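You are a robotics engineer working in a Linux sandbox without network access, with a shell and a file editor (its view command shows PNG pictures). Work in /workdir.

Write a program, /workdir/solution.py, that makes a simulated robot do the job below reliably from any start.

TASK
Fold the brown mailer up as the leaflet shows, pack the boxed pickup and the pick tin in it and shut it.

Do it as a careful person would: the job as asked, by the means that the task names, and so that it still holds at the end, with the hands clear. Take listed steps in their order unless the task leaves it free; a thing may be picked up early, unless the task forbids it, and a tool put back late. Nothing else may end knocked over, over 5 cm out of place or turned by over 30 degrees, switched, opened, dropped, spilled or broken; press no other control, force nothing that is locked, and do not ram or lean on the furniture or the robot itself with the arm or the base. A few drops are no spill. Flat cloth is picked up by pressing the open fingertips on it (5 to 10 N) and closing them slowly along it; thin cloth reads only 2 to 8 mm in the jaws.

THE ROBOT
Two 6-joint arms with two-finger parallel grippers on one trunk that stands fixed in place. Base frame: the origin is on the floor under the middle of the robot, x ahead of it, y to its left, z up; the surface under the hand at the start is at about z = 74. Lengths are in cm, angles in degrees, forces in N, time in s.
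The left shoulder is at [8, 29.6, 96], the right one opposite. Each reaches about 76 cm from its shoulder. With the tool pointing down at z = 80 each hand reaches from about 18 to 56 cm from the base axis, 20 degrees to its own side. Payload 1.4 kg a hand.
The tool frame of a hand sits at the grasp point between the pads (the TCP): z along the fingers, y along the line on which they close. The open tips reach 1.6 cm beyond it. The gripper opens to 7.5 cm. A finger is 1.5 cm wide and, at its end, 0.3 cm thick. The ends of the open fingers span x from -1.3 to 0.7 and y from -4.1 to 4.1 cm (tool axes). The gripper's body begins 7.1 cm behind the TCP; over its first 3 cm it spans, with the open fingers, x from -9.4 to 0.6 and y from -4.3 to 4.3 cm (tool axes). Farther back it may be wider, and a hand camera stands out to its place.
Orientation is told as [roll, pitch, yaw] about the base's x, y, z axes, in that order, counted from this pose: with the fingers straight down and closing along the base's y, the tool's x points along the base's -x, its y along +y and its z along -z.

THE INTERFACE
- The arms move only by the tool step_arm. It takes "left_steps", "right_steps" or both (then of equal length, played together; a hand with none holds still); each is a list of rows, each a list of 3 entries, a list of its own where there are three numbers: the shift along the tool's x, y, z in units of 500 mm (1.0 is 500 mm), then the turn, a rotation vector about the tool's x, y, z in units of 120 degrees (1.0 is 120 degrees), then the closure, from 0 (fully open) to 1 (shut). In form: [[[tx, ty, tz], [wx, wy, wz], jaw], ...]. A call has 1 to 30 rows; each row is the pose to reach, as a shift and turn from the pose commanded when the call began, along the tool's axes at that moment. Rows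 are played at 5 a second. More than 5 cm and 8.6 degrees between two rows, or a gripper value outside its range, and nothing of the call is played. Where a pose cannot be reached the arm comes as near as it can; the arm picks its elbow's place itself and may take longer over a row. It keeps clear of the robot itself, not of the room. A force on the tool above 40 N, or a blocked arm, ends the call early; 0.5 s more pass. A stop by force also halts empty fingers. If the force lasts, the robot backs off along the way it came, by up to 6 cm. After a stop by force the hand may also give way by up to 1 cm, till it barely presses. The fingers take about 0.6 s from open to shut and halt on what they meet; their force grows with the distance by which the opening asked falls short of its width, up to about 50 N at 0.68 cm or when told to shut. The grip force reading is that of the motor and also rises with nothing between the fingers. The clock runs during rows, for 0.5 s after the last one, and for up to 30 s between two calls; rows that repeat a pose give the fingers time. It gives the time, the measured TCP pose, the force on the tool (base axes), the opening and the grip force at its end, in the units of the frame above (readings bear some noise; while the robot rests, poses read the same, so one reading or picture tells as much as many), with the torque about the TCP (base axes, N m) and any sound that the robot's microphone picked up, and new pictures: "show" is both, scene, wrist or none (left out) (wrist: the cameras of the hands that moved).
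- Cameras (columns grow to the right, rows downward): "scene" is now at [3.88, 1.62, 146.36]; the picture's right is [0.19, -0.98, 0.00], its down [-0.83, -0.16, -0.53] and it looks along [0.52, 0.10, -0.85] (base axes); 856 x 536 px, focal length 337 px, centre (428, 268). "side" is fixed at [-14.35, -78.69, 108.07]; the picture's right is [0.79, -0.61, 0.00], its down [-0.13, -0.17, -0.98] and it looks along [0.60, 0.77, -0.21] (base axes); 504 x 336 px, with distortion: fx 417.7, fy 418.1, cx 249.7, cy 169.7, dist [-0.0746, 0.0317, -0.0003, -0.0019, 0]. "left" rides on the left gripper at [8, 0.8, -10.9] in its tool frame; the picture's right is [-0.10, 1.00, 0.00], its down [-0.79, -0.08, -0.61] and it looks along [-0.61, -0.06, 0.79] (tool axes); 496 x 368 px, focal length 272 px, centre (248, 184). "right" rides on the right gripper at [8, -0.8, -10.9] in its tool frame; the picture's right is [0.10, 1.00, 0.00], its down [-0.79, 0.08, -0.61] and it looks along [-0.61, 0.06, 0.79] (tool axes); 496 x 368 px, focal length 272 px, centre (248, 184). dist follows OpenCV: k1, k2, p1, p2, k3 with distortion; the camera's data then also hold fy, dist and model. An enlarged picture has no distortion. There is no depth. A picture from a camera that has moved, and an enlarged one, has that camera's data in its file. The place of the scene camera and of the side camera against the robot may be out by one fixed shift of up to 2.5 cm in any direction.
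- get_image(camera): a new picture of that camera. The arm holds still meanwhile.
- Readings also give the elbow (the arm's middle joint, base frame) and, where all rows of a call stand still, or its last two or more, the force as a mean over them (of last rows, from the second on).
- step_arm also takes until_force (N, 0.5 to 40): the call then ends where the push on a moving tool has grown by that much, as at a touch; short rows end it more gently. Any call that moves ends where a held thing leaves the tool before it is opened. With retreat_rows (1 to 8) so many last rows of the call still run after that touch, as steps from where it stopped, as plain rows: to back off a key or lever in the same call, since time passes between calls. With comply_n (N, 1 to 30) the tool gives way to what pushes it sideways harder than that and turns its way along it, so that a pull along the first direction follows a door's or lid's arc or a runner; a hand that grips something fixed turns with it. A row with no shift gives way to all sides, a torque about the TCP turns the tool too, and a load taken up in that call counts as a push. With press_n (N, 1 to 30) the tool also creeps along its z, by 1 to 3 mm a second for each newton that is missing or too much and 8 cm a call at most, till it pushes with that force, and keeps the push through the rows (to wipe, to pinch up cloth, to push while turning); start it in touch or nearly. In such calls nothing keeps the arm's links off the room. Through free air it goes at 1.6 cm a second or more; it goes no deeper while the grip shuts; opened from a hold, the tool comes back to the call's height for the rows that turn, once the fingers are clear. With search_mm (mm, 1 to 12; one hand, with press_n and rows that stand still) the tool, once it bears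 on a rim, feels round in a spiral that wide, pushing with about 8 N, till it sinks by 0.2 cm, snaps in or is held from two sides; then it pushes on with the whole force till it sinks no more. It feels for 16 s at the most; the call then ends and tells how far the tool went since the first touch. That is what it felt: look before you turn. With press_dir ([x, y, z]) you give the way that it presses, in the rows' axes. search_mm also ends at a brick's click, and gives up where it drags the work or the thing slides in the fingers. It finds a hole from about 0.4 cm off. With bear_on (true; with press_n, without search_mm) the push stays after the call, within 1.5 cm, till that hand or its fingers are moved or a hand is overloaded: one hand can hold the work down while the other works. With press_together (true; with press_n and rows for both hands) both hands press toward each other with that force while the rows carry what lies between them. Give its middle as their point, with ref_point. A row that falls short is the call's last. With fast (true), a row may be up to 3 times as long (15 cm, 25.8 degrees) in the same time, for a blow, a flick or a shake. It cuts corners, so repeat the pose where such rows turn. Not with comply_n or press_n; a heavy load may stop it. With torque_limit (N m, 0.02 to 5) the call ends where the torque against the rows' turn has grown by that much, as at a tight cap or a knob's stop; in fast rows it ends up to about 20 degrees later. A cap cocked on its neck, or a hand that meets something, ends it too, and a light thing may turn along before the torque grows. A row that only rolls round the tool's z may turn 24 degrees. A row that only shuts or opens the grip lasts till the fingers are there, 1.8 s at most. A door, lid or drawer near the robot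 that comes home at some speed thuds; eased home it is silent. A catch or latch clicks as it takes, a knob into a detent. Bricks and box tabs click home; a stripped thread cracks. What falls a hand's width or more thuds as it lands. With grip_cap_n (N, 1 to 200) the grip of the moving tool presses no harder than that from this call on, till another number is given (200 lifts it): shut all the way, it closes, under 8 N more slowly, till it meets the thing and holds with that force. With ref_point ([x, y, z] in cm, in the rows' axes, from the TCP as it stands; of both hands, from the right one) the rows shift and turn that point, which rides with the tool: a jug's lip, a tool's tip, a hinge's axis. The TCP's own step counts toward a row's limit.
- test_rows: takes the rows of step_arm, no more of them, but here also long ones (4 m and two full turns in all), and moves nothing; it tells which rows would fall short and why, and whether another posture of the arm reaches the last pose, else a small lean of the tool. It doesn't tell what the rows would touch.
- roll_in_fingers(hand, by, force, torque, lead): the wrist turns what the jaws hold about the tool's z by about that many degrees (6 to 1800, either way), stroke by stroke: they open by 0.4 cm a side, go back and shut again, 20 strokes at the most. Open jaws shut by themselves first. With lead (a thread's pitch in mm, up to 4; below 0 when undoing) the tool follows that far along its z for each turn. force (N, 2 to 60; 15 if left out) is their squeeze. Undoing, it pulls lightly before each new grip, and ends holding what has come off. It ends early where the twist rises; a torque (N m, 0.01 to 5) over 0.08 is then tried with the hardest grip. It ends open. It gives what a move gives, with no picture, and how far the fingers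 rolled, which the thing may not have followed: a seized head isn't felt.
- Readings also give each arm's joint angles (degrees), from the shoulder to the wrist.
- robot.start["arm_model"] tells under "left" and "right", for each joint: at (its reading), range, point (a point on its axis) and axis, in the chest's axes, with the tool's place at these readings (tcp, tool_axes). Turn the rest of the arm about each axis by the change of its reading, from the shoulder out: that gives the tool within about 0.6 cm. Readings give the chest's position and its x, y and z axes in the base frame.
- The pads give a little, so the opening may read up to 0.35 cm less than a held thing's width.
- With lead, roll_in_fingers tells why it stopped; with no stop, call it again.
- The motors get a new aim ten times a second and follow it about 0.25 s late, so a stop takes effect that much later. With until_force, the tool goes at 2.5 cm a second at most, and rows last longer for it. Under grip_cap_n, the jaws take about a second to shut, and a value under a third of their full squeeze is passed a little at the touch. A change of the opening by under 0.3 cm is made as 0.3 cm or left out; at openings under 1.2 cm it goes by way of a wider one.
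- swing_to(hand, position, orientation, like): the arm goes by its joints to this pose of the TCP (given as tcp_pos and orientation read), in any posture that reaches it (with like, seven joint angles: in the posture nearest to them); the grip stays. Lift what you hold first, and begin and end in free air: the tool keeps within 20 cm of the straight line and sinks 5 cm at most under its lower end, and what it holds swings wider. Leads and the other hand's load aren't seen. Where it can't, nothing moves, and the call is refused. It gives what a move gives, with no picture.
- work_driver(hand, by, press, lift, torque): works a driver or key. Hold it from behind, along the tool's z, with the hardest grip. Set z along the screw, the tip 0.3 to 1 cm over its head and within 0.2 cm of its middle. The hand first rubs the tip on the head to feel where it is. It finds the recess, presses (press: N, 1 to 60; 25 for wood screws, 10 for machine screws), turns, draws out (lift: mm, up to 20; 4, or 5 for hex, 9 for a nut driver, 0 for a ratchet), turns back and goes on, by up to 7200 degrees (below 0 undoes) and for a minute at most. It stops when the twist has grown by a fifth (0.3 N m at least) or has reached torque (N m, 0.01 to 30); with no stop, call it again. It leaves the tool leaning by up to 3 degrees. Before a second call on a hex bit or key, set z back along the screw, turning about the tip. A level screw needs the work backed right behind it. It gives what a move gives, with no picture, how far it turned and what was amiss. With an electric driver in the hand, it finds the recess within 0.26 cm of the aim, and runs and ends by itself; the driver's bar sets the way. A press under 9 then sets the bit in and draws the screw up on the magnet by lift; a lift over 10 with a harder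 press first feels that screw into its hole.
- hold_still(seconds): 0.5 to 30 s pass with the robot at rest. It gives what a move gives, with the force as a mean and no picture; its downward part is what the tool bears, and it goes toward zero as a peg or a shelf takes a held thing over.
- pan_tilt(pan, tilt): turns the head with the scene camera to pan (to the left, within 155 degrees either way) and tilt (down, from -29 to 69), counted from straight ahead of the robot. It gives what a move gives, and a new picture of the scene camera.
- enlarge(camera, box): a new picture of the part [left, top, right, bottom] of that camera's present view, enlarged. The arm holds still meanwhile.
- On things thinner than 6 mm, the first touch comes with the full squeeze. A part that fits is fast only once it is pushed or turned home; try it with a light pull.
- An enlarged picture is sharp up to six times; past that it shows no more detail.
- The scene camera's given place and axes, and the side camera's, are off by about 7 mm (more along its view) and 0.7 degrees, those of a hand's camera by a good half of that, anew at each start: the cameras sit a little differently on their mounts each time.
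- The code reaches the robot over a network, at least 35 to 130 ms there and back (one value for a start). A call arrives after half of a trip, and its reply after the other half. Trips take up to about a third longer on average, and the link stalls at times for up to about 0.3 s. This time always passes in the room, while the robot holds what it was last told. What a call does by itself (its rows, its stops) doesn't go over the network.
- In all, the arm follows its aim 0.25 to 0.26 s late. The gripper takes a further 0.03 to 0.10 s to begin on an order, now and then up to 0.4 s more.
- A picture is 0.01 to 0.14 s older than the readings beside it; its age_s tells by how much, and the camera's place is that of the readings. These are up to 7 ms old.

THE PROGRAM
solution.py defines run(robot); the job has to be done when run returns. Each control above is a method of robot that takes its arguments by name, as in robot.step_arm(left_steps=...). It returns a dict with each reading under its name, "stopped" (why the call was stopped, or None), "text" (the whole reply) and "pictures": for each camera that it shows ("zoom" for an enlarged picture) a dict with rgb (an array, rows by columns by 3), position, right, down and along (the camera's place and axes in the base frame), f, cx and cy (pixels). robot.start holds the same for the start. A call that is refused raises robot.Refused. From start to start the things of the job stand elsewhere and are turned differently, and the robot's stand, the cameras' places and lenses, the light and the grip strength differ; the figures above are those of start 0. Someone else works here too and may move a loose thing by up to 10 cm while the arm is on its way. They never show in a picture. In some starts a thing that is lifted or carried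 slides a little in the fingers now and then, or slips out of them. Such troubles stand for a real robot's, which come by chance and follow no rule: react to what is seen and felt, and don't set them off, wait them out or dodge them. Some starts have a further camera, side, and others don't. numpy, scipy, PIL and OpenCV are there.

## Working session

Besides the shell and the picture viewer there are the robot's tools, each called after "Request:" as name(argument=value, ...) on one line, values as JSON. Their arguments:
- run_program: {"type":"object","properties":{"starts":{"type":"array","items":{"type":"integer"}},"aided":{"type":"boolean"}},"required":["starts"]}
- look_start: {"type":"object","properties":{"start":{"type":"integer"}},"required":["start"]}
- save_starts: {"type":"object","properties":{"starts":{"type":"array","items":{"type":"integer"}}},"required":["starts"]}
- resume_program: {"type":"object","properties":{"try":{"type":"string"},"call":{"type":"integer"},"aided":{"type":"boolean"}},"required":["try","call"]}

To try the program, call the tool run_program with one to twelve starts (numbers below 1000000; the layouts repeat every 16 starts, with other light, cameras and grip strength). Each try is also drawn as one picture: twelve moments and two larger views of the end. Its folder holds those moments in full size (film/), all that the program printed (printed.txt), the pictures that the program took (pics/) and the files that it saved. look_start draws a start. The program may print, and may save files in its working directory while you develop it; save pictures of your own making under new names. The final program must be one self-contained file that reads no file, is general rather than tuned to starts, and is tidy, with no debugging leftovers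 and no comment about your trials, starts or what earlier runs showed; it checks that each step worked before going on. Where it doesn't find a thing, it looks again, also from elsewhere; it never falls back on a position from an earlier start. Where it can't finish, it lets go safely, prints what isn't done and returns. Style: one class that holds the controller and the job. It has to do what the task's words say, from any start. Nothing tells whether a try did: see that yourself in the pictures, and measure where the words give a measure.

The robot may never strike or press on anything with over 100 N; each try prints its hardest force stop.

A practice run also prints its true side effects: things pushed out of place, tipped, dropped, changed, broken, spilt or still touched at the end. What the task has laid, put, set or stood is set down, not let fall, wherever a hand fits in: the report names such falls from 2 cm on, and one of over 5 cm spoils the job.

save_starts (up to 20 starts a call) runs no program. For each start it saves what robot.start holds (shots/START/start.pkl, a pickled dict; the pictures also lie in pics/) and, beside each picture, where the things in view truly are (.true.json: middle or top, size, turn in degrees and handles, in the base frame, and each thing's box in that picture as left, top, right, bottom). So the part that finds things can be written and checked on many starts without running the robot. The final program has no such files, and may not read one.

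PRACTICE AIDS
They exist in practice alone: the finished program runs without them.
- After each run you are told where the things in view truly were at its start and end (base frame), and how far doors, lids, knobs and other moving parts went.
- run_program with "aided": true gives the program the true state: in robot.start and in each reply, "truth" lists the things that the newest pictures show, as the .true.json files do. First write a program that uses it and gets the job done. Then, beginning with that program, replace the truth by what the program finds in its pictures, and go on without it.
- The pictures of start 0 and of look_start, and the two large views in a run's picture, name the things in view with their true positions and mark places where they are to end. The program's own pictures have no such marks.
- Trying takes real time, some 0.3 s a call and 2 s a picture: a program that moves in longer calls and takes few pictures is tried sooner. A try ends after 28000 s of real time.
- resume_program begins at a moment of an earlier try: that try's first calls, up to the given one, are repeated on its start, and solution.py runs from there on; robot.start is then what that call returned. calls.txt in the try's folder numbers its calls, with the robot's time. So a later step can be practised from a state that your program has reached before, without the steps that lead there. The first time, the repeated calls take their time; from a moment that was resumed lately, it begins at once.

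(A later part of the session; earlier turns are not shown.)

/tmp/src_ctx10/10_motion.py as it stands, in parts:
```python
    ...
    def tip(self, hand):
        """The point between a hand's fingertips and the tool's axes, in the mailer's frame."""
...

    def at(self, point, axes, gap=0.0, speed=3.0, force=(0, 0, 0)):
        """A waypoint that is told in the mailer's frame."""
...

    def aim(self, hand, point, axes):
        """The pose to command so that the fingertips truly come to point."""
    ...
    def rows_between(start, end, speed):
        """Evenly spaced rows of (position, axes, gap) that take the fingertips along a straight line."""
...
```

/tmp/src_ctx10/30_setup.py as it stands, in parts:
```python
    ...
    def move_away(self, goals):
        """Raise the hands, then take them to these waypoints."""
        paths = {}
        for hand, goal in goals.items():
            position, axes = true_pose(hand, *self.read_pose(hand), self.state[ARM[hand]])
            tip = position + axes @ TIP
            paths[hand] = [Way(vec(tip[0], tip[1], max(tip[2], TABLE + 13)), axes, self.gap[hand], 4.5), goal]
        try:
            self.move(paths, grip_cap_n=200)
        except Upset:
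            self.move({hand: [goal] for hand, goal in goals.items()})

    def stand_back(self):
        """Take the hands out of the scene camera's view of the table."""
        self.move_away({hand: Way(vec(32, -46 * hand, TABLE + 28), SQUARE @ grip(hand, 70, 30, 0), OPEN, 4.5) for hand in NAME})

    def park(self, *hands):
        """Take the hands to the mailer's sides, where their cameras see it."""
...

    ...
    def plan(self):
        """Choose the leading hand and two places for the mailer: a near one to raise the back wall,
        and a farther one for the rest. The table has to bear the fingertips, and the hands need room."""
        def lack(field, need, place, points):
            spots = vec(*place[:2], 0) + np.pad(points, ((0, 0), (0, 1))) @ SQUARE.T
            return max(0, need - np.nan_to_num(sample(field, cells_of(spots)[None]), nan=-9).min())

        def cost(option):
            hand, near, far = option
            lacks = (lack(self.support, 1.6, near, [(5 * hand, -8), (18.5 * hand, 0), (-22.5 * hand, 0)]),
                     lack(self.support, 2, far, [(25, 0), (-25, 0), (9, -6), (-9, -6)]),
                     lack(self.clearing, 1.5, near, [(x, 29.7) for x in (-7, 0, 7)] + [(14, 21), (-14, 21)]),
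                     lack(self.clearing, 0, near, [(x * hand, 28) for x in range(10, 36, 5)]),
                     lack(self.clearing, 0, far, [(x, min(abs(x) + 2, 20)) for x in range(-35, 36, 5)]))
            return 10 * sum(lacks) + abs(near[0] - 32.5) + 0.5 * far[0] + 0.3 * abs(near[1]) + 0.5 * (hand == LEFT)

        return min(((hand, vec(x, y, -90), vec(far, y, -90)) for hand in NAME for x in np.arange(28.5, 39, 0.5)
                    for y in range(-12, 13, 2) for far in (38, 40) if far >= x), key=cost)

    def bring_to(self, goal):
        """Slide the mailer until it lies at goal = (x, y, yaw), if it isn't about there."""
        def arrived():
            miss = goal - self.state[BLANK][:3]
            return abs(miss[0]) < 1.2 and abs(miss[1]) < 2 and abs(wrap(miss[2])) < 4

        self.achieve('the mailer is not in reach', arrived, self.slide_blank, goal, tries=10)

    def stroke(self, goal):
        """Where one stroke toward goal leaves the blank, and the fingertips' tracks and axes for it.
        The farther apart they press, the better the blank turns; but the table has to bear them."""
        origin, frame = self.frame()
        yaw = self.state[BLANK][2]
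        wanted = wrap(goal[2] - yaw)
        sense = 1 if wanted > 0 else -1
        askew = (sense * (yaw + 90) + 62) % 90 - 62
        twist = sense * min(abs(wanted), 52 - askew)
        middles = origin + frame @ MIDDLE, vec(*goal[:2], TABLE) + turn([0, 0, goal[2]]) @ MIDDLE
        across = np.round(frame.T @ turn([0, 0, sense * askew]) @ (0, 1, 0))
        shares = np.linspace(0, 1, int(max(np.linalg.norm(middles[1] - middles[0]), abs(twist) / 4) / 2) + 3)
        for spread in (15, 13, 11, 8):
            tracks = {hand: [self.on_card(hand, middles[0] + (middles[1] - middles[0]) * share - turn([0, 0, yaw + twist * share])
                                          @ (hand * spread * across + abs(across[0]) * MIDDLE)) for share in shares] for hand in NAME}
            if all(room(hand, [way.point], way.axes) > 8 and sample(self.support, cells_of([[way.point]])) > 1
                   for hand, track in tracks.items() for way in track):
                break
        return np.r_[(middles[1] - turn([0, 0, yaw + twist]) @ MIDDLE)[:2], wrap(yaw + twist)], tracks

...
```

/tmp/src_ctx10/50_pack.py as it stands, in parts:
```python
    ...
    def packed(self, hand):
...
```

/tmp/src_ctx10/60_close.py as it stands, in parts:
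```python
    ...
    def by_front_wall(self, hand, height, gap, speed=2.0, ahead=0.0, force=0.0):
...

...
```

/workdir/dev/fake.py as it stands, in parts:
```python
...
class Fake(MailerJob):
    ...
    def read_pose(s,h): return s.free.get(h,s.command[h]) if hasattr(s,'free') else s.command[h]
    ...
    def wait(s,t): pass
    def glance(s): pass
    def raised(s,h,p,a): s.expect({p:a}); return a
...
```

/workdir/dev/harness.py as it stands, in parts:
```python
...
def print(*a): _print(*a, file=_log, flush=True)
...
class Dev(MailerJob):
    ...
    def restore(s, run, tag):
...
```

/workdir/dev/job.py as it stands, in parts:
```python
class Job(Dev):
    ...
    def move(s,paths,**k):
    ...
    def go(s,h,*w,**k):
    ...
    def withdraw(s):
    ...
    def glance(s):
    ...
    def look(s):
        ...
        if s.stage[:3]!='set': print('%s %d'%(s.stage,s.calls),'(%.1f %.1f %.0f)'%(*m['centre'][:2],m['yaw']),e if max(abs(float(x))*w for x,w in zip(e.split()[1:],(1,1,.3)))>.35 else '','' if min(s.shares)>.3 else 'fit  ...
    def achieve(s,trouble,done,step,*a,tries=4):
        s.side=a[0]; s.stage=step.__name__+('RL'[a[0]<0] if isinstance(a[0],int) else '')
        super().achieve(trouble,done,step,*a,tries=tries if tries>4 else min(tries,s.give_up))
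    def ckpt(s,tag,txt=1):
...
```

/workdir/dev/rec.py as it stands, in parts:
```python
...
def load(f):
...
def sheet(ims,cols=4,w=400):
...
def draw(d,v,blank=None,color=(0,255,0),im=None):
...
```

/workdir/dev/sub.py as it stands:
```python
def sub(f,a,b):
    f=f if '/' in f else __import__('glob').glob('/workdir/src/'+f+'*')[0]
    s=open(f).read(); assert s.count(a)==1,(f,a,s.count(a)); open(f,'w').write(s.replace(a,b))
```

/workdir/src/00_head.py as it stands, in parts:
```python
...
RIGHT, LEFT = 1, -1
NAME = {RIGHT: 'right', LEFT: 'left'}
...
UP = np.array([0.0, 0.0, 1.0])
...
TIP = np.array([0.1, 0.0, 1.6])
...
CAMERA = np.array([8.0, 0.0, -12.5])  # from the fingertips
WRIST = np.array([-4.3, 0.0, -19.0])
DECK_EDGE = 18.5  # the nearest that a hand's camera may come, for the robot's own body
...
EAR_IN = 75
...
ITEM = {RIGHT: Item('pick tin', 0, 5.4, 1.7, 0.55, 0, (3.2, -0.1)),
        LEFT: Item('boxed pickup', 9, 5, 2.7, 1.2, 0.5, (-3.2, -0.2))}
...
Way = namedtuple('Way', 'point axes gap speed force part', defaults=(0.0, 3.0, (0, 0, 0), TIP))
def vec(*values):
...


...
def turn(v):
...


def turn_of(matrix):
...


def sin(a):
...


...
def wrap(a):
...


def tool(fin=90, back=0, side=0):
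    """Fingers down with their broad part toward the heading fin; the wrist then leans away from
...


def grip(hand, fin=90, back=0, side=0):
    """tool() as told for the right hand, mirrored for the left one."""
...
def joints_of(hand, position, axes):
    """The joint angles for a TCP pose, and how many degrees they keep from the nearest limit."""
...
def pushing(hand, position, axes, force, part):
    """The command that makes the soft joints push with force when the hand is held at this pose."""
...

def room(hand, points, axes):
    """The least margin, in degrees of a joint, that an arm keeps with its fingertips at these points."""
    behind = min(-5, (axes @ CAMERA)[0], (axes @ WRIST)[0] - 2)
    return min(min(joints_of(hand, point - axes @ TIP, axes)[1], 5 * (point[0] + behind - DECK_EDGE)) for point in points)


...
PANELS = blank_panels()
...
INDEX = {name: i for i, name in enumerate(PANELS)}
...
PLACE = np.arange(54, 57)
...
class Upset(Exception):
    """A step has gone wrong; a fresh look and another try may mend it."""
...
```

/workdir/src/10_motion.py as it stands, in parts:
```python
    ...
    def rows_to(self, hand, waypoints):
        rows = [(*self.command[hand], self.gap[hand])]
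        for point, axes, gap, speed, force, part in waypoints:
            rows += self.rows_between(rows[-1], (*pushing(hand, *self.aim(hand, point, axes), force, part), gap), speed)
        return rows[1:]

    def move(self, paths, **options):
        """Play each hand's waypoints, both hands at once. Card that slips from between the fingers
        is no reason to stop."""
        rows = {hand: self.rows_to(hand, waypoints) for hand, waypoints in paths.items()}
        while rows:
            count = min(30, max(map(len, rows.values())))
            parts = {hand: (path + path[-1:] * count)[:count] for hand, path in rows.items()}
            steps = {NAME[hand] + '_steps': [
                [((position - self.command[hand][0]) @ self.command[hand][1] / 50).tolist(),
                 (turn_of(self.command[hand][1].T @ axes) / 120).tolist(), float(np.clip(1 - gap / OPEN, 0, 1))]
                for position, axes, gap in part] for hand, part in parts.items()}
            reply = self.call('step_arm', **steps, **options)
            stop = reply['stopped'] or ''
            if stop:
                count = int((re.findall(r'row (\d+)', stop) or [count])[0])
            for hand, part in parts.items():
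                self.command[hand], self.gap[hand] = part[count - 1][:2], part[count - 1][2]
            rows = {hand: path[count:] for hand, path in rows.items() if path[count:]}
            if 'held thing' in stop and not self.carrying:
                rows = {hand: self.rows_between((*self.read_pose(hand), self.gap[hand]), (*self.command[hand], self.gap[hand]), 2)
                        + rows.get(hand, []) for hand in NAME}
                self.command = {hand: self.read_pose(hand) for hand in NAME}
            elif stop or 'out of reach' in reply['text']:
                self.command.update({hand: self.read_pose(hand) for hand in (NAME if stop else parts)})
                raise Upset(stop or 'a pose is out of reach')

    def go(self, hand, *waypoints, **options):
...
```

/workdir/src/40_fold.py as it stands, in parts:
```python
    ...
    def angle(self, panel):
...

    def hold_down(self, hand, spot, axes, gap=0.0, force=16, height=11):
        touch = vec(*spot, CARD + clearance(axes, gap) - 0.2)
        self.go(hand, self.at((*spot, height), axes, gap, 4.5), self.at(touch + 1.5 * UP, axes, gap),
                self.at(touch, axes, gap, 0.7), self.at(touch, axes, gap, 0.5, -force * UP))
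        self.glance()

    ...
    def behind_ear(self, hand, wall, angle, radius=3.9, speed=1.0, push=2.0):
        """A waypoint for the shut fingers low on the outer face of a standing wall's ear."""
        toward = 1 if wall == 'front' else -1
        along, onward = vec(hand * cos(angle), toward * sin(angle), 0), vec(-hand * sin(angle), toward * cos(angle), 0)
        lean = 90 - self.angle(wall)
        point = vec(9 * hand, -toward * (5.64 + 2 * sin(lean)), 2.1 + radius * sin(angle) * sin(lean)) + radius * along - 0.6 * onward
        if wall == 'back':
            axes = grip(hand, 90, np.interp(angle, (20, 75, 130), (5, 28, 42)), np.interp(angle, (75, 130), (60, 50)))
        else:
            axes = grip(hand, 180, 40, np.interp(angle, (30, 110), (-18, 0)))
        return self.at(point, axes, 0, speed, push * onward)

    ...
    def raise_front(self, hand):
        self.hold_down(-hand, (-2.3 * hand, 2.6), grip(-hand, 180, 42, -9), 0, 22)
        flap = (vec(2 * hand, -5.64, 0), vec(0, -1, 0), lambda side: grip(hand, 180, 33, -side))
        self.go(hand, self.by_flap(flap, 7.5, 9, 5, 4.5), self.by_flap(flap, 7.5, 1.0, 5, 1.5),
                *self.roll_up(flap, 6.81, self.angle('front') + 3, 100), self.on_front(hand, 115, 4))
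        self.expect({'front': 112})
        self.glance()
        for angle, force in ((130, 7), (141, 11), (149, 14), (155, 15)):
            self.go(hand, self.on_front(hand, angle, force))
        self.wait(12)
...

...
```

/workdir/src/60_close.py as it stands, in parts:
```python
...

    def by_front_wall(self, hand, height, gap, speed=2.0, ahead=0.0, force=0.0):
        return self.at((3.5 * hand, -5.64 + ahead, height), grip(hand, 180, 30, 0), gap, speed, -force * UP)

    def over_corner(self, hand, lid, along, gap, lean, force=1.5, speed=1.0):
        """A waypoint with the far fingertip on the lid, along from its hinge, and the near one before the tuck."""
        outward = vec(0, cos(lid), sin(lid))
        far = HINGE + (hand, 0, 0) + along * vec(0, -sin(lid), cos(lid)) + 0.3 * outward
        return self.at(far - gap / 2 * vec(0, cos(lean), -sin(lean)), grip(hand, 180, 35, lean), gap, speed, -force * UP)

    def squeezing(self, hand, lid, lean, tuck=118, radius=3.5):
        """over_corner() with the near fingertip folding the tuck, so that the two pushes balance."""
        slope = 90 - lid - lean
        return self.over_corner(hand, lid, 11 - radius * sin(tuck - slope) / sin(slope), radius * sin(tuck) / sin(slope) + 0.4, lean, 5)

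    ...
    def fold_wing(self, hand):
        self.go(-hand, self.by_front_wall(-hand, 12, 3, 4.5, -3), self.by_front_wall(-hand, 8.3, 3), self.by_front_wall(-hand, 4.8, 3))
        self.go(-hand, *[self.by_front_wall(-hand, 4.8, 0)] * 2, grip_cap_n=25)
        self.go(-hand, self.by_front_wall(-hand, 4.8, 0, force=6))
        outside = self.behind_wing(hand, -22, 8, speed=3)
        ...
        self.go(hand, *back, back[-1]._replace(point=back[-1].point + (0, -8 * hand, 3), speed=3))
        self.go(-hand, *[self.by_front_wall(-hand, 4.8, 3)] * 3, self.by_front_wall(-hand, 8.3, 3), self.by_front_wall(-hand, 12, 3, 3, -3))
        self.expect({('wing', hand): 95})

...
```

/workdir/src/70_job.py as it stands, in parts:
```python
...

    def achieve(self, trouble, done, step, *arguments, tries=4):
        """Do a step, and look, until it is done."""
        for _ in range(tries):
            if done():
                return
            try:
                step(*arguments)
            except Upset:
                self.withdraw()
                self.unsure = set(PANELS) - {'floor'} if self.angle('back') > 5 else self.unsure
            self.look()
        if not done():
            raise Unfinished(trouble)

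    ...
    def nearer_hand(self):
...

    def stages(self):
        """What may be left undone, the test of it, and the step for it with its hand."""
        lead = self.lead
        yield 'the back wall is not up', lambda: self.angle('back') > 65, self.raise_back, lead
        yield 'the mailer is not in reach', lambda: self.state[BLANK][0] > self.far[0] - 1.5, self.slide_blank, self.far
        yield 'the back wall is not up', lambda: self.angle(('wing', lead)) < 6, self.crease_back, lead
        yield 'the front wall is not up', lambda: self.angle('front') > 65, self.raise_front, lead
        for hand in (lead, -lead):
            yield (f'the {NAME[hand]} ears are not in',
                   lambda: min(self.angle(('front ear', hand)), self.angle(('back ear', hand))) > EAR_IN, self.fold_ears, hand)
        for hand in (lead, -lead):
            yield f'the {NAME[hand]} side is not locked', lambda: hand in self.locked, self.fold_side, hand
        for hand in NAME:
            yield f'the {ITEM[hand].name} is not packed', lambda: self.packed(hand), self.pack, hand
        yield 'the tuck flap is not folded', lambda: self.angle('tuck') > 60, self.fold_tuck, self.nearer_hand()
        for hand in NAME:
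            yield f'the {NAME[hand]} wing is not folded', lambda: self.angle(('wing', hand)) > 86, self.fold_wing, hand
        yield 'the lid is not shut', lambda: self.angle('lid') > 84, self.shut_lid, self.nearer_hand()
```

```bash
cd /workdir && cat dev/rec.py dev/recs.py; python3 - <<'EOF'
import pickle,glob
for f in sorted(glob.glob('/workdir/runs/094_start8/rec_*.pkl')):
    r=pickle.load(open(f,'rb')); print(f[-6:-4],r['tag'],end='; ')
EOF
cat runs/094_start8/ck_8.txt
```

```text
import glob,pickle,json,time,sys
exec(''.join(open(f).read() for f in sorted(glob.glob('/workdir/src/[0-8]*.py'))))
np.set_printoptions(precision=1,suppress=True,linewidth=170)
def short(n): return n if isinstance(n, str) else 'RL'[n[1] < 0] + ''.join(w[0] for w in n[0].split())
def load(f):
    r=pickle.load(open(f,'rb')); d=MailerJob.__new__(MailerJob); d.state=r['state'].copy(); d.doubt=r['doubt'].copy(); r['file']=f
    for v in r['views']:
        v['rgb']=cv2.imdecode(v['rgb'],1); v['logs']=np.log(cv2.GaussianBlur(v['rgb'].astype(np.float32)+6,(0,0),.7))
    return d,r
def recs(pat,tag=''):
    for f in sorted(glob.glob('/workdir/runs/%s/rec_*.pkl'%pat)):
        if pickle.load(open(f,'rb'))['tag'].startswith(tag): yield load(f)
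def sheet(ims,cols=4,w=400):
    ims=[cv2.resize(i,(w,int(w*i.shape[0]/i.shape[1])),interpolation=cv2.INTER_AREA) for i in ims]; h=max(i.shape[0] for i in ims)
    ims=[np.pad(i,((0,h-i.shape[0]),(0,0),(0,0))) for i in ims]
    while len(ims)%cols: ims.append(ims[0]*0)
    cv2.imwrite('/tmp/a.png',np.vstack([np.hstack(ims[i:i+cols]) for i in range(0,len(ims),cols)])[...,::-1])
def draw(d,v,blank=None,color=(0,255,0),im=None):
    im=v['rgb'].copy() if im is None else im
    for o in d.outlines(d.state[BLANK] if blank is None else blank): cv2.polylines(im,[np.clip(project(v,o),-3e3,3e3).astype(np.int32)],True,color)
    return im
import glob,pickle,cv2,sys,numpy as np
run=sorted(glob.glob('/workdir/runs/*'))[-1]
R=[pickle.load(open(f,'rb')) for f in sorted(glob.glob(run+'/rec_*.pkl'))]
ims=[cv2.resize(cv2.imdecode(r['views'][0]['rgb'],1)[...,::-1],(520,386),interpolation=cv2.INTER_CUBIC) for r in R if r['tag']=='close']
while len(ims)%3: ims.append(ims[0]*0)
cv2.imwrite('/tmp/a.png',np.vstack([np.hstack(ims[i:i+3]) for i in range(0,len(ims),3)]))
01 survey; 02 item1; 03 look set_asideR; 04 look slide_blank; 05 look set_asideL; 06 raised raise_backR; 07 look raise_backR; 08 look slide_blank; 09 look crease_backR; 10 look raise_frontR; 11 look fold_earsR; 12 look fold_earsR; 13 look fold_earsL; 14 raised fold_sideR; 15 look fold_sideR; 16 raised fold_sideL; 17 raised fold_sideL; 18 look fold_sideL; 19 look fold_sideL; 20 item1; 21 look packR; 22 item1; 23 look packR; 24 item-1; 25 look packL; 26 look fold_tuckR; 27 look fold_tuckR; CALL 263
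```

```bash
cd /workdir && python3 - <<'EOF'
exec(open('dev/rec.py').read())
ims=[]
for n in (14,16,17):
    d,r=load('runs/094_start8/rec_%d.pkl'%n)
    for v in r['views']: ims.append(draw(d,v))
sheet(ims[0::2]+ims[1::2],3,430)
EOF
```

```text
(no output)
```

View /tmp/a.png

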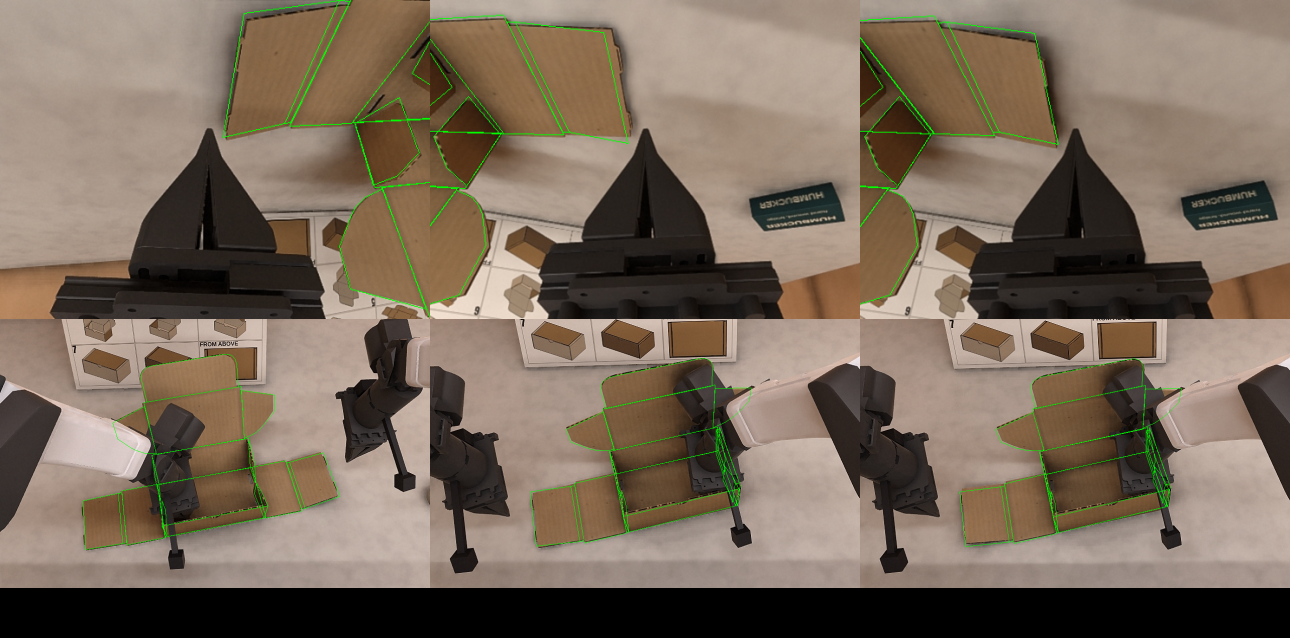

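```bash
cd /workdir && cat > dev/g13.py <<'EOF'
exec(open('/workdir/dev/fake.py').read().split("if __name__")[0])
from multiprocessing import Pool
def one(a):
    x,y,yaw,lead=a
    d=Fake((x,y,yaw)); d.lead=lead; d.far=vec(x,y,yaw); d.pts=[]; out={}
    d.state[56+INDEX['back']]=80; d.state[56+INDEX['front']]=20; d.state[56+INDEX['wing',lead]]=12
    for i,(t,done,step,*b) in enumerate(d.stages(),1):
        if i<3: continue
        if step==d.fold_side and i==8: d.locked.add(-b[0])
        d.rows=[]; step(*b); w=(99,'')
        for bl,hs,moving,line,fn in d.rows:
            for h in moving:
                p,A,g=hs[h]; q,s=joints_of(h,p,A); tip=p+A@TIP
                dk=tip[0]+min((A@CAMERA)[0],(A@WRIST)[0]-2)-DECK_EDGE
                zc=tip[2]+(A@CAMERA)[2]
                if s<w[0]: w=s,'j'
                if dk*5+5<w[0] and zc<93: w=dk*5+5,'d'
        out[step.__name__[-5:]+'RL'[b[0]<0]]=w; d.park()
    return a,out
if __name__=='__main__':
    R=Pool(4).map(one,eval(sys.argv[1]))
    print(' '*18,*['%7s'%k for k in R[0][1]])
    for a,o in R: print('%-18s'%(a,),*['%6.0f%s'%v if v[0]<10 else '      .' for v in o.values()])
EOF
sed -i 's/    def glance(s): pass/    def glance(s): pass\n    def square_wall(s,h,w):\n        s.go(h,*[s.on_ear(h,w,a,0,z) for a,z in((s.angle(w),7),(s.angle(w),0),(97,0))]); s.expect({w:88})/' dev/fake.py
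nproc; time python3 dev/g13.py "[(x,0,-90,1) for x in (35,37,39,41,43,45)]+[(39,y,-90,1) for y in (-12,-8,-4,4,8,12)]+[(39,0,w,1) for w in (-105,-98,-82,-75)]"
```

```text
2
                    _backR  frontR  _earsR  _earsL  _sideR  _sideL   packR   packL  _tuckR  _wingR  _wingL  t_lidR
(35, 0, -90, 1)          .     -3d     -3d     -3d      3j      3j     10d      9d       .       .       .       .
(37, 0, -90, 1)          .      7d      5j      5j      8j      8j       .       .       .       .       .       .
(39, 0, -90, 1)          .       .     10j     10j       .       .       .       .       .       .       .       .
(41, 0, -90, 1)         6j       .       .       .       .       .       .       .       .       .       .       .
(43, 0, -90, 1)        -0j       .       .       .       .       .       .       .       .       .       .       .
(45, 0, -90, 1)       -18j       .      5j      5j       .       .       .       .    -17j      8j      8j       .
(39, -12, -90, 1)     -29j       .     -3j       .       .       .       .       .      4j     -4j       .      9j
(39, -8, -90, 1)       -9j       .      6j       .       .       .       .       .       .      5j       .       .
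(39, -4, -90, 1)        2j       .      9j       .       .       .       .       .       .       .       .       .
(39, 4, -90, 1)          .       .       .      9j       .       .       .       .       .       .       .       .
(39, 8, -90, 1)          .       .       .      6j       .       .       .       .       .       .      5j       .
(39, 12, -90, 1)         .       .       .     -3j       .       .       .       .      4j       .     -4j      9j
(39, 0, -105, 1)         .      8d     -9d    -31j    -11j       .      7d       .    -10j       .     -6j       .
(39, 0, -98, 1)          .       .      2d      9j     -0j       .       .       .      6j       .     10j       .
(39, 0, -82, 1)       -13j       .      9j      2d       .     -0j       .       .       .     10j       .       .
(39, 0, -75, 1)       -51j       .    -31j     -9d       .    -11j       .      7d     -5j     -6j       .       .
real	0m5.986s
user	0m11.442s
sys	0m0.088s
```

```bash
cd /workdir && cat > dev/r.py <<'EOF'
def run(robot):
    d=Job(robot); d.restore('094_start8','5')
    p0=d.read_pose(1); c0=d.command[1]
    for k in (0,):
        d.go(1,Way(vec(50,-35,95),tool(0,0),7.5,4.5)); print(d.read_pose(1)[0],d.command[1][0])
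        r=robot.step_arm(right_steps=[[[-i*.04,0,0],[0,0,0],0] for i in range(1,8)]); print(r['text'][:900])
        r=robot.step_arm(right_steps=[[[i*.04,0,0],[0,0,0],0] for i in range(1,8)]); print(r['right_tcp_pos'],r['right_orientation'])
EOF
dev/mk r
```

```text
(no output)
```

Request:
resume_program(try="094_start8", call=173, aided=true)

```text
start 8: the program crashed; ended at 314 s after 1 calls; force stops 0; side effects: none; picture: runs/096_start8/film.png
truly, at the start (base frame, cm): brown mailer middle [35.0, 3.6, 74.1], turned -77.0 degrees; boxed pickup middle [48.4, 48.4, 75.3], turned -43.0 degrees; brown mailer inside top [35.4, 3.7, 74.3], turned -77.0 degrees; pick tin middle [40.9, -35.8, 74.8], turned 62.0 degrees; brown mailer right front ear middle [28.8, -9.5, 74.1], turned to -0.0 degrees (shut 90.0, open 0.0); brown mailer front wall middle [26.2, 1.7, 74.1], turned to 0.0 degrees (shut 90.0, open 0.0); brown mailer right outer wall middle [37.8, -8.8, 74.1], turned to -0.0 degrees (shut 90.0, open 0.0); brown mailer right wall top middle [38.6, -12.5, 74.1], turned to 0.0 degrees (shut 90.0, open 0.0); brown mailer right inner wall middle [39.5, -16.2, 74.1], turned to 0.0 degrees (shut 90.0, open 0.0); brown mailer right back ear middle [46.3, -5.6, 74.1], turned to 0.0 degrees (shut 90.0, open 0.0); brown mailer left front ear middle [23.7, 12.9, 74.1], turned to -0.0 degrees (shut 90.0, open 0.0); brown mailer left inner wall middle [30.6, 23.5, 74.1], turned to 0.0 degrees (shut 90.0, open 0.0); brown mailer back wall middle [43.9, 5.6, 74.1], turned to -0.0 degrees (shut 90.0, open 0.0); brown mailer left outer wall middle [32.2, 16.1, 74.1], turned to -0.0 degrees (shut 90.0, open 0.0); brown mailer left wall top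 middle [31.4, 19.8, 74.1], turned to 0.0 degrees (shut 90.0, open 0.0); brown mailer right lid wing middle [55.0, -2.9, 74.1], turned to 0.0 degrees (shut 90.0, open 0.0)
truly, at the end (base frame, cm): brown mailer middle [41.0, 0.1, 74.2], turned -88.0 degrees; boxed pickup middle [48.4, 48.4, 75.3], turned -43.0 degrees; brown mailer inside top [41.4, 0.1, 74.3], turned -88.0 degrees; pick tin middle [42.4, -40.7, 74.8], turned 50.0 degrees; brown mailer left inner wall middle [40.3, 20.4, 74.2], turned to -0.0 degrees (shut 90.0, open 0.0); brown mailer left lid wing middle [48.6, 11.1, 86.3], turned to -1.2 degrees (shut 90.0, open 0.0); brown mailer left wall top middle [40.4, 16.6, 74.2], turned to 0.0 degrees (shut 90.0, open 0.0); brown mailer left front ear middle [33.8, 11.0, 77.5], turned to -28.7 degrees (shut 90.0, open 0.0); brown mailer left outer wall middle [40.5, 12.9, 74.2], turned to -0.0 degrees (shut 90.0, open 0.0); brown mailer left back ear middle [48.2, 11.5, 77.2], turned to -29.3 degrees (shut 90.0, open 0.0); brown mailer right lid wing middle [49.5, -10.4, 86.3], turned to -2.6 degrees (shut 90.0, open 0.0); brown mailer right inner wall middle [41.8, -20.2, 74.2], turned to -0.0 degrees (shut 90.0, open 0.0); brown mailer right wall top middle [41.7, -16.5, 74.2], turned to 0.4 degrees (shut 90.0, open 0.0); brown mailer lid middle [49.0, 0.4, 86.3], turned to 2.7 degrees (shut 90.0, open 0.0); brown mailer tuck flap middle [50.4, 0.4, 94.8], turned to 0.0 degrees (shut 90.0, open 0.0); brown mailer right back ear middle [48.8, -11.0, 77.2], turned to -22.6 degrees (shut 90.0, open 0.0)
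truly, parts that move: brown mailer right front ear turns from 90 (shut) to 0 (open) degrees: -0 at the start, -28.7 to -0 on the way, -28.7 at the end; brown mailer front wall turns from 90 (shut) to 0 (open) degrees: 0 at the start, 0 to 0 on the way, 0 at the end; brown mailer right outer wall turns from 90 (shut) to 0 (open) degrees: -0 at the start, -0 to 0.1 on the way, 0.1 at the end; brown mailer right wall top turns from 90 (shut) to 0 (open) degrees: 0 at the start, 0 to 0.4 on the way, 0.4 at the end; brown mailer right inner wall turns from 90 (shut) to 0 (open) degrees: 0 at the start, 0 to 0 on the way, -0 at the end; brown mailer right back ear turns from 90 (shut) to 0 (open) degrees: 0 at the start, -22.6 to 0 on the way, -22.6 at the end; brown mailer left front ear turns from 90 (shut) to 0 (open) degrees: -0 at the start, -28.7 to -0 on the way, -28.7 at the end; brown mailer left inner wall turns from 90 (shut) to 0 (open) degrees: 0 at the start, 0 to 0 on the way, -0 at the end
Traceback (most recent call last):
  File "solution.py", line 1612, in run
    try: _run(robot)
         ~~~~^^^^^^^
  File "solution.py", line 1606, in run
    d.go(1,Way(vec(50,-35,95),tool(0,0),7.5,4.5)); print(d.read_pose(1)[0],d.command[1][0])
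    ~~~~^^^^^^^^^^^^^^^^^^^^^^^^^^^^^^^^^^^^^^^^^
  File "solution.py", line 1533, in go
    for i in range(0,len(w),n): s.move({h:w[i:i+n]},**k)
                                ~~~~~~^^^^^^^^^^^^^^^^^^
  File "solution.py", line 1526, in move
    try: super().move(paths,**k)
         ~~~~~~~~~~~~^^^^^^^^^^^
  File "solution.py", line 426, in move
    raise Upset(stop or 'a pose is out of reach')
<run_path>.Upset: a pose is out of reach
```

```bash
cd /workdir && cat runs/096*/log.txt | cut -c1-500 | head -30
```

```text
IK 173 right slack -25 [ -7.  62.  62. 180.  -0.  -6.]
  SHORT 174 run:1606 right hand o(row 9: joint 4 at its end (1 is at the shoulder); short by 1.5 cm and 7.0 degrees)
```

```bash
cd /workdir && cat > dev/r.py <<'EOF'
def run(robot):
    d=Job(robot); d.restore('094_start8','5')
    d.go(1,Way(vec(44,-35,88),tool(0,0),7.5,4.5)); print(d.read_pose(1)[0],d.command[1][0])
    r=robot.step_arm(right_steps=[[[-i*.04,0,0],[0,0,0],0] for i in range(1,8)]); print(r['text'][:500])
    r=robot.step_arm(right_steps=[[[i*.04,0,0],[0,0,0],0] for i in range(1,8)]); print(r['right_tcp_pos'],r['right_orientation'],r['text'][:200])
EOF
dev/mk r
```

```text
(no output)
```

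Request:
resume_program(try="094_start8", call=173, aided=true)

```text
start 8: the program ran to its end; ended at 318 s after 3 calls; force stops 0; side effects: none; picture: runs/097_start8/film.png
truly, at the start (base frame, cm): brown mailer middle [35.0, 3.6, 74.1], turned -77.0 degrees; boxed pickup middle [48.4, 48.4, 75.3], turned -43.0 degrees; brown mailer inside top [35.4, 3.7, 74.3], turned -77.0 degrees; pick tin middle [40.9, -35.8, 74.8], turned 62.0 degrees; brown mailer right front ear middle [28.8, -9.5, 74.1], turned to -0.0 degrees (shut 90.0, open 0.0); brown mailer front wall middle [26.2, 1.7, 74.1], turned to 0.0 degrees (shut 90.0, open 0.0); brown mailer right outer wall middle [37.8, -8.8, 74.1], turned to -0.0 degrees (shut 90.0, open 0.0); brown mailer right wall top middle [38.6, -12.5, 74.1], turned to 0.0 degrees (shut 90.0, open 0.0); brown mailer right inner wall middle [39.5, -16.2, 74.1], turned to 0.0 degrees (shut 90.0, open 0.0); brown mailer right back ear middle [46.3, -5.6, 74.1], turned to 0.0 degrees (shut 90.0, open 0.0); brown mailer left front ear middle [23.7, 12.9, 74.1], turned to -0.0 degrees (shut 90.0, open 0.0); brown mailer left inner wall middle [30.6, 23.5, 74.1], turned to 0.0 degrees (shut 90.0, open 0.0); brown mailer back wall middle [43.9, 5.6, 74.1], turned to -0.0 degrees (shut 90.0, open 0.0); brown mailer left outer wall middle [32.2, 16.1, 74.1], turned to -0.0 degrees (shut 90.0, open 0.0); brown mailer left wall top middle [31.4, 19.8, 74.1], turned to 0.0 degrees (shut 90.0, open 0.0); brown mailer right lid wing middle [55.0, -2.9, 74.1], turned to 0.0 degrees (shut 90.0, open 0.0)
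truly, at the end (base frame, cm): brown mailer middle [41.0, 0.1, 74.2], turned -88.0 degrees; boxed pickup middle [48.4, 48.4, 75.3], turned -43.0 degrees; brown mailer inside top [41.4, 0.1, 74.3], turned -88.0 degrees; pick tin middle [42.4, -40.7, 74.8], turned 50.0 degrees; brown mailer left inner wall middle [40.3, 20.4, 74.2], turned to -0.0 degrees (shut 90.0, open 0.0); brown mailer left lid wing middle [48.6, 11.1, 86.3], turned to -1.2 degrees (shut 90.0, open 0.0); brown mailer left wall top middle [40.4, 16.6, 74.2], turned to 0.0 degrees (shut 90.0, open 0.0); brown mailer left front ear middle [33.8, 11.0, 77.5], turned to -28.7 degrees (shut 90.0, open 0.0); brown mailer left outer wall middle [40.5, 12.9, 74.2], turned to -0.0 degrees (shut 90.0, open 0.0); brown mailer right inner wall middle [41.8, -20.2, 74.2], turned to -0.0 degrees (shut 90.0, open 0.0); brown mailer left back ear middle [48.2, 11.5, 77.2], turned to -29.3 degrees (shut 90.0, open 0.0); brown mailer right wall top middle [41.7, -16.5, 74.2], turned to 0.4 degrees (shut 90.0, open 0.0); brown mailer right front ear middle [34.7, -11.4, 77.5], turned to -28.7 degrees (shut 90.0, open 0.0); brown mailer right outer wall middle [41.5, -12.7, 74.2], turned to 0.1 degrees (shut 90.0, open 0.0); brown mailer right lid wing middle [49.5, -10.4, 86.3], turned to -2.6 degrees (shut 90.0, open 0.0); brown mailer lid middle [49.0, 0.4, 86.3], turned to 2.7 degrees (shut 90.0, open 0.0)
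truly, parts that move: brown mailer right front ear turns from 90 (shut) to 0 (open) degrees: -0 at the start, -28.7 to -0 on the way, -28.7 at the end; brown mailer front wall turns from 90 (shut) to 0 (open) degrees: 0 at the start, 0 to 0 on the way, 0 at the end; brown mailer right outer wall turns from 90 (shut) to 0 (open) degrees: -0 at the start, -0 to 0.1 on the way, 0.1 at the end; brown mailer right wall top turns from 90 (shut) to 0 (open) degrees: 0 at the start, 0 to 0.4 on the way, 0.4 at the end; brown mailer right inner wall turns from 90 (shut) to 0 (open) degrees: 0 at the start, 0 to 0 on the way, -0 at the end; brown mailer right back ear turns from 90 (shut) to 0 (open) degrees: 0 at the start, -22.6 to 0 on the way, -22.6 at the end; brown mailer left front ear turns from 90 (shut) to 0 (open) degrees: -0 at the start, -28.7 to -0 on the way, -28.7 at the end; brown mailer left inner wall turns from 90 (shut) to 0 (open) degrees: 0 at the start, 0 to 0 on the way, -0 at the end
```

```bash
cd /workdir && cat runs/097*/log.txt | cut -c1-500 | head -30
```

```text
[ 44.4  -35.56  89.84] [ 44.43 -35.57  89.65]
clock: 315.5
left_tcp_pos: [38.38, 26.46, 90.98]
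left_orientation: [3.1, -13.9, -75.6]
left_wrist_force: [-0.4, 0.6, -1.0]
left_ft_torque: [-0.02, -0.02, 0.03]
left_width: 7.49
left_gripper_force: 0.1
left_joint angles: [7.3, 9.6, 0.0, 109.2, 53.0, 78.3, -67.1]
left_elbow: [12.29, 29.19, 122.01]
right_tcp_pos: [51.22, -35.61, 89.85]
right_orientation: [0.3, 0.0, -0.5]
right_wrist_force: [-0.7, -0.1, 0.9]
right_ft_torque: [0.01, -0.05, 0.01]
right_width: 7.5
right_gripper_force: 0.0
right_joint a
[37.24, -35.36, 89.45] [0.2, 0.4, -1.0] clock: 317.5
left_tcp_pos: [38.39, 26.46, 90.99]
left_orientation: [3.2, -13.9, -75.6]
left_wrist_force: [0.4, -0.9, -0.6]
left_ft_torque: [-0.07, 0.01, 0.0]
left_width: 7.49
left_gripper_force: 0.0
l
```

```bash
cd /workdir
python3 - <<'EOF'
import sys; sys.path.insert(0,'dev')
from sub import sub
# IK relaxation
sub('00','''def room(hand, points, axes):''','''def within_reach(hand, position, axes):
    """A pose, leaned by a few degrees about the fingertips if a joint would come to its limit."""
    tip = position + axes @ TIP

    def slack(option):
        return joints_of(hand, tip - option @ TIP, option)[1]

    for _ in range(12):
        if slack(axes) < 3:
            axes = max((turn(step) @ axes for step in np.vstack([np.eye(3), -np.eye(3)])), key=slack)
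    return tip - axes @ TIP, axes


def room(hand, points, axes):''')
sub('10',"rows += self.rows_between(rows[-1], (*pushing(hand, *self.aim(hand, point, axes), force, part), gap), speed)",
"""pose = pushing(hand, *self.aim(hand, point, axes), force, part)
            rows += self.rows_between(rows[-1], (*within_reach(hand, *pose), gap), speed)""")
sub('10','''            elif stop or 'out of reach' in reply['text']:
                self.command.update({hand: self.read_pose(hand) for hand in (NAME if stop else parts)})
                raise Upset(stop or 'a pose is out of reach')
''','''            elif stop:
                self.command = {hand: self.read_pose(hand) for hand in NAME}
                raise Upset(stop)
            for hand in parts:
                for row, far, turned in re.findall(NAME[hand] + r' hand out of reach.*?row (\\d+).*?short by ([\\d.]+) cm and ([\\d.]+)', reply['text']):
                    if int(row) == count:
                        self.command[hand] = self.read_pose(hand)
                    if float(far) > 1.5 or float(turned) > 8:
                        raise Upset('a pose is out of reach')
''')
sub('30','''            self.move({hand: [goal] for hand, goal in goals.items()})
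''','''            self.move({hand: [goal] for hand, goal in goals.items()})
        for hand in goals:
            (position, axes), (wanted, wanted_axes) = self.read_pose(hand), self.command[hand]
            if np.linalg.norm(position - wanted) > 0.7 or np.linalg.norm(turn_of(axes @ wanted_axes.T)) > 2.5:
                self.command[hand] = position, axes
''')
# ears
sub('40','''        lean = 90 - self.angle(wall)
        point = vec(9 * hand, -toward * (5.64 + 2 * sin(lean)), 2.1 + radius * sin(angle) * sin(lean)) + radius * along - 0.6 * onward
''','''        lean = 90 - self.angle(wall)
        height = max(1.2, 1.5 + radius * sin(min(angle, 90)) * sin(max(lean, 10)))
        point = vec(9 * hand, -toward * (5.64 + height * sin(lean)), height) + radius * along - 0.6 * onward
''')
sub('40','''"""A waypoint for the shut fingers low on the outer face of a standing wall's ear."""''',
'''"""A waypoint for the shut fingers on the outer face of a standing wall's ear. They push low and rise,
        or the wall would lean in and dig the ear into the side."""''')
sub('40',"    def hold_down(self, hand, spot, axes, gap=0.0, force=16, height=11):\n","    def hold_down(self, hand, spot, axes, gap=0.0, force=16, height=11, brace=0):\n        \"\"\"Press fingertips on flat card; brace is how hard they also pull it toward the front.\"\"\"\n")
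sub('40',"self.at(touch, axes, gap, 0.5, -force * UP))","self.at(touch, axes, gap, 0.5, (0, -brace, -force)))")
sub('40',"grip(-hand, 180, 42, -9), 0, 22)","grip(-hand, 180, 42, -9), 0, 24, brace=3)")
# keeping in place
s=open('src/30_setup.py').read()
a=s.index("    def bring_to("); b=s.index("    def stroke(")
s=s[:a]+'''    def bring_to(self, goal):
        """Slide the mailer until it lies at goal = (x, y, yaw), if it isn't about there."""
        def arrived():
            miss = goal - self.state[PLACE]
            return abs(miss[0]) < 1.4 and abs(miss[1]) < 2.2 and abs(wrap(miss[2])) < 4.5

        self.achieve('the mailer is not in reach', arrived, self.slide_box if self.angle('front') > 65 else self.slide_blank, goal, tries=10)

    def slide_box(self, goal):
        """Take the standing front wall between the fingers and slide the mailer by it."""
        hand, start = self.nearer_hand(), self.state[PLACE]
        self.take_front_wall(hand)
        for share in np.linspace(0.25, 1, 4):
            self.state[PLACE] = start + share * np.r_[(goal - start)[:2], wrap(goal[2] - start[2])]
            self.go(hand, self.by_front_wall(hand, 4.8, 0, 1))
        self.leave_front_wall(hand)

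'''+s[b:]
open('src/30_setup.py','w').write(s)
sub('30','''        return min(((hand, vec(x, y, -90), vec(far, y, -90)) for hand in NAME for x in np.arange(28.5, 39, 0.5)
                    for y in range(-12, 13, 2) for far in (38, 40) if far >= x), key=cost)''',
'''        return min(((hand, vec(x, y, -90), vec(far, y * share, -90)) for hand in NAME for x in np.arange(28.5, 39, 0.5)
                    for y in range(-12, 13, 2) for far in (38.5, 39.5, 41) for share in (1, 0.5)), key=cost)''')
sub('30',"+ abs(near[0] - 32.5) + 0.5 * far[0] + 0.3 * abs(near[1]) + 0.5 * (hand == LEFT)","+ abs(near[0] - 32.5) + abs(far[0] - 39.5) + 0.2 * (abs(near[1]) + abs(far[1])) + 0.5 * (hand == LEFT)")
sub('60','''    def by_front_wall(self, hand, height, gap, speed=2.0, ahead=0.0, force=0.0):
        return self.at((3.5 * hand, -5.64 + ahead, height), grip(hand, 180, 30, 0), gap, speed, -force * UP)
''','''    def by_front_wall(self, hand, height, gap, speed=2.0, ahead=0.0, force=0.0):
        lean = turn([90 - self.angle('front'), 0, 0])
        return self.at(lean @ (3.5 * hand, ahead, height) - (0, 5.64, 0), lean @ grip(hand, 180, 30, 0), gap, speed, -force * UP)

    def take_front_wall(self, hand):
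        self.go(hand, self.by_front_wall(hand, 12, 3.5, 4.5, -3), self.by_front_wall(hand, 8.3, 3.5))
        self.glance()
        self.go(hand, self.by_front_wall(hand, 4.8, 3.5))
        self.go(hand, *[self.by_front_wall(hand, 4.8, 0)] * 2, grip_cap_n=25)

    def leave_front_wall(self, hand):
        self.go(hand, *[self.by_front_wall(hand, 4.8, 3)] * 3, self.by_front_wall(hand, 8.3, 3), self.by_front_wall(hand, 12, 3, 3, -3))
''')
sub('60','''        self.go(-hand, self.by_front_wall(-hand, 12, 3, 4.5, -3), self.by_front_wall(-hand, 8.3, 3), self.by_front_wall(-hand, 4.8, 3))
        self.go(-hand, *[self.by_front_wall(-hand, 4.8, 0)] * 2, grip_cap_n=25)
''','''        self.take_front_wall(-hand)
''')
sub('60','''        self.go(-hand, *[self.by_front_wall(-hand, 4.8, 3)] * 3, self.by_front_wall(-hand, 8.3, 3), self.by_front_wall(-hand, 12, 3, 3, -3))
''','''        self.leave_front_wall(-hand)
''')
sub('70','''    def achieve(self, trouble, done, step, *arguments, tries=4):
        """Do a step, and look, until it is done."""
        for _ in range(tries):
            if done():
                return
            try:
                step(*arguments)
            except Upset:
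                self.withdraw()
                self.unsure = set(PANELS) - {'floor'} if self.angle('back') > 5 else self.unsure
            self.look()
''','''    def achieve(self, trouble, done, step, argument, place=None, tries=4):
        """Do a step, with the mailer at its place, and look, until it is done."""
        for _ in range(tries):
            if done():
                return
            if place is not None:
                self.bring_to(place)
            try:
                step(argument)
            except Upset:
                self.withdraw()
            self.look()
''')
s=open('src/70_job.py').read()
a=s.index("    def stages(")
s=s[:a]+'''    def stages(self):
        """What may be left undone, the test of it, the step for it, its hand and the mailer's place."""
        lead, far = self.lead, self.far
        yield 'the back wall is not up', lambda: self.angle('back') > 65, self.raise_back, lead, self.near
        yield 'the back wall is not up', lambda: self.angle(('wing', lead)) < 6, self.crease_back, lead, far
        yield 'the front wall is not up', lambda: self.angle('front') > 65, self.raise_front, lead, far
        for hand in (lead, -lead):
            yield (f'the {NAME[hand]} ears are not in',
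                   lambda: min(self.angle(('front ear', hand)), self.angle(('back ear', hand))) > EAR_IN, self.fold_ears, hand, far)
        for hand in (lead, -lead):
            yield f'the {NAME[hand]} side is not locked', lambda: hand in self.locked, self.fold_side, hand, far
        for hand in NAME:
            yield f'the {ITEM[hand].name} is not packed', lambda: self.packed(hand), self.pack, hand, far
        yield 'the tuck flap is not folded', lambda: self.angle('tuck') > 60, self.fold_tuck, self.nearer_hand(), far
        for hand in NAME:
            yield f'the {NAME[hand]} wing is not folded', lambda: self.angle(('wing', hand)) > 86, self.fold_wing, hand, far
        yield 'the lid is not shut', lambda: self.angle('lid') > 84, self.shut_lid, self.nearer_hand(), far
'''
open('src/70_job.py','w').write(s)
sub('dev/job.py','''    def achieve(s,trouble,done,step,*a,tries=4):
        s.side=a[0]; s.stage=step.__name__+('RL'[a[0]<0] if isinstance(a[0],int) else '')
        super().achieve(trouble,done,step,*a,tries=tries if tries>4 else min(tries,s.give_up))''','''    def achieve(s,trouble,done,step,a,place=None,tries=4):
        def named(x): s.side=a; s.stage=step.__name__+('RL'[a<0] if isinstance(a,int) else ''); step(x)
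        super().achieve(trouble,done,named,a,place,tries=tries if tries>4 else min(tries,s.give_up))''')
EOF
grep -n "achieve" src/*.py; grep -h "SHORT" -r runs/09[4-6]*/log.txt | head -3; grep -rh "out of reach" runs/094_start5/calls.txt | head -3; head -c 600 runs/094_start5/calls.txt
```

```text
src/30_setup.py:80:        self.achieve('the mailer is not in reach', arrived, self.slide_box if self.angle('front') > 65 else self.slide_blank, goal, tries=10)
src/50_pack.py:62:            self.achieve(f'the {ITEM[hand].name} is in the way', clear, self.set_aside, hand, MAP.reshape(-1, 3)[costs.argmin()])
src/70_job.py:15:    def achieve(self, trouble, done, step, argument, place=None, tries=4):
src/90_run.py:8:            job.achieve(*stage)
  SHORT 211 fold_ears:1166 right hand o(row 18: joint 3 at its end (1 is at the shoulder); short by 2.5 cm and 0.0 degrees)
  SHORT 212 withdraw:1382 right hand o(row 4: the arm would meet the robot's body; short by 0.4 cm and 0.0 degrees)
  SHORT 222 fold_ears:1166 right hand o(row 7: the arm would meet the robot's body; short by 0.4 cm and 0.0 degrees)
1 2.4 s step_arm
2 3.5 s pan_tilt
3 4.0 s enlarge
4 6.5 s step_arm
5 6.6 s get_image
6 6.8 s get_image
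7 8.9 s step_arm
8 9.0 s get_image
9 9.2 s get_image
10 11.5 s step_arm
11 11.6 s get_image
12 11.7 s get_image
13 13.6 s step_arm
14 13.7 s get_image
15 13.8 s get_image
16 16.7 s step_arm
17 16.8 s get_image
18 17.0 s get_image
19 18.6 s step_arm
20 18.7 s get_image
21 18.9 s get_image
22 21.9 s step_arm
23 22.0 s get_image
24 22.2 s get_image
25 22.4 s enlarge
26 26.2 s step_arm
27 26.3 s get_image
28 27.4 s step_arm
29 27.5 s get_image
30 29.3 s step_arm
31 29.4 s get_image
32 31.3 s step
```

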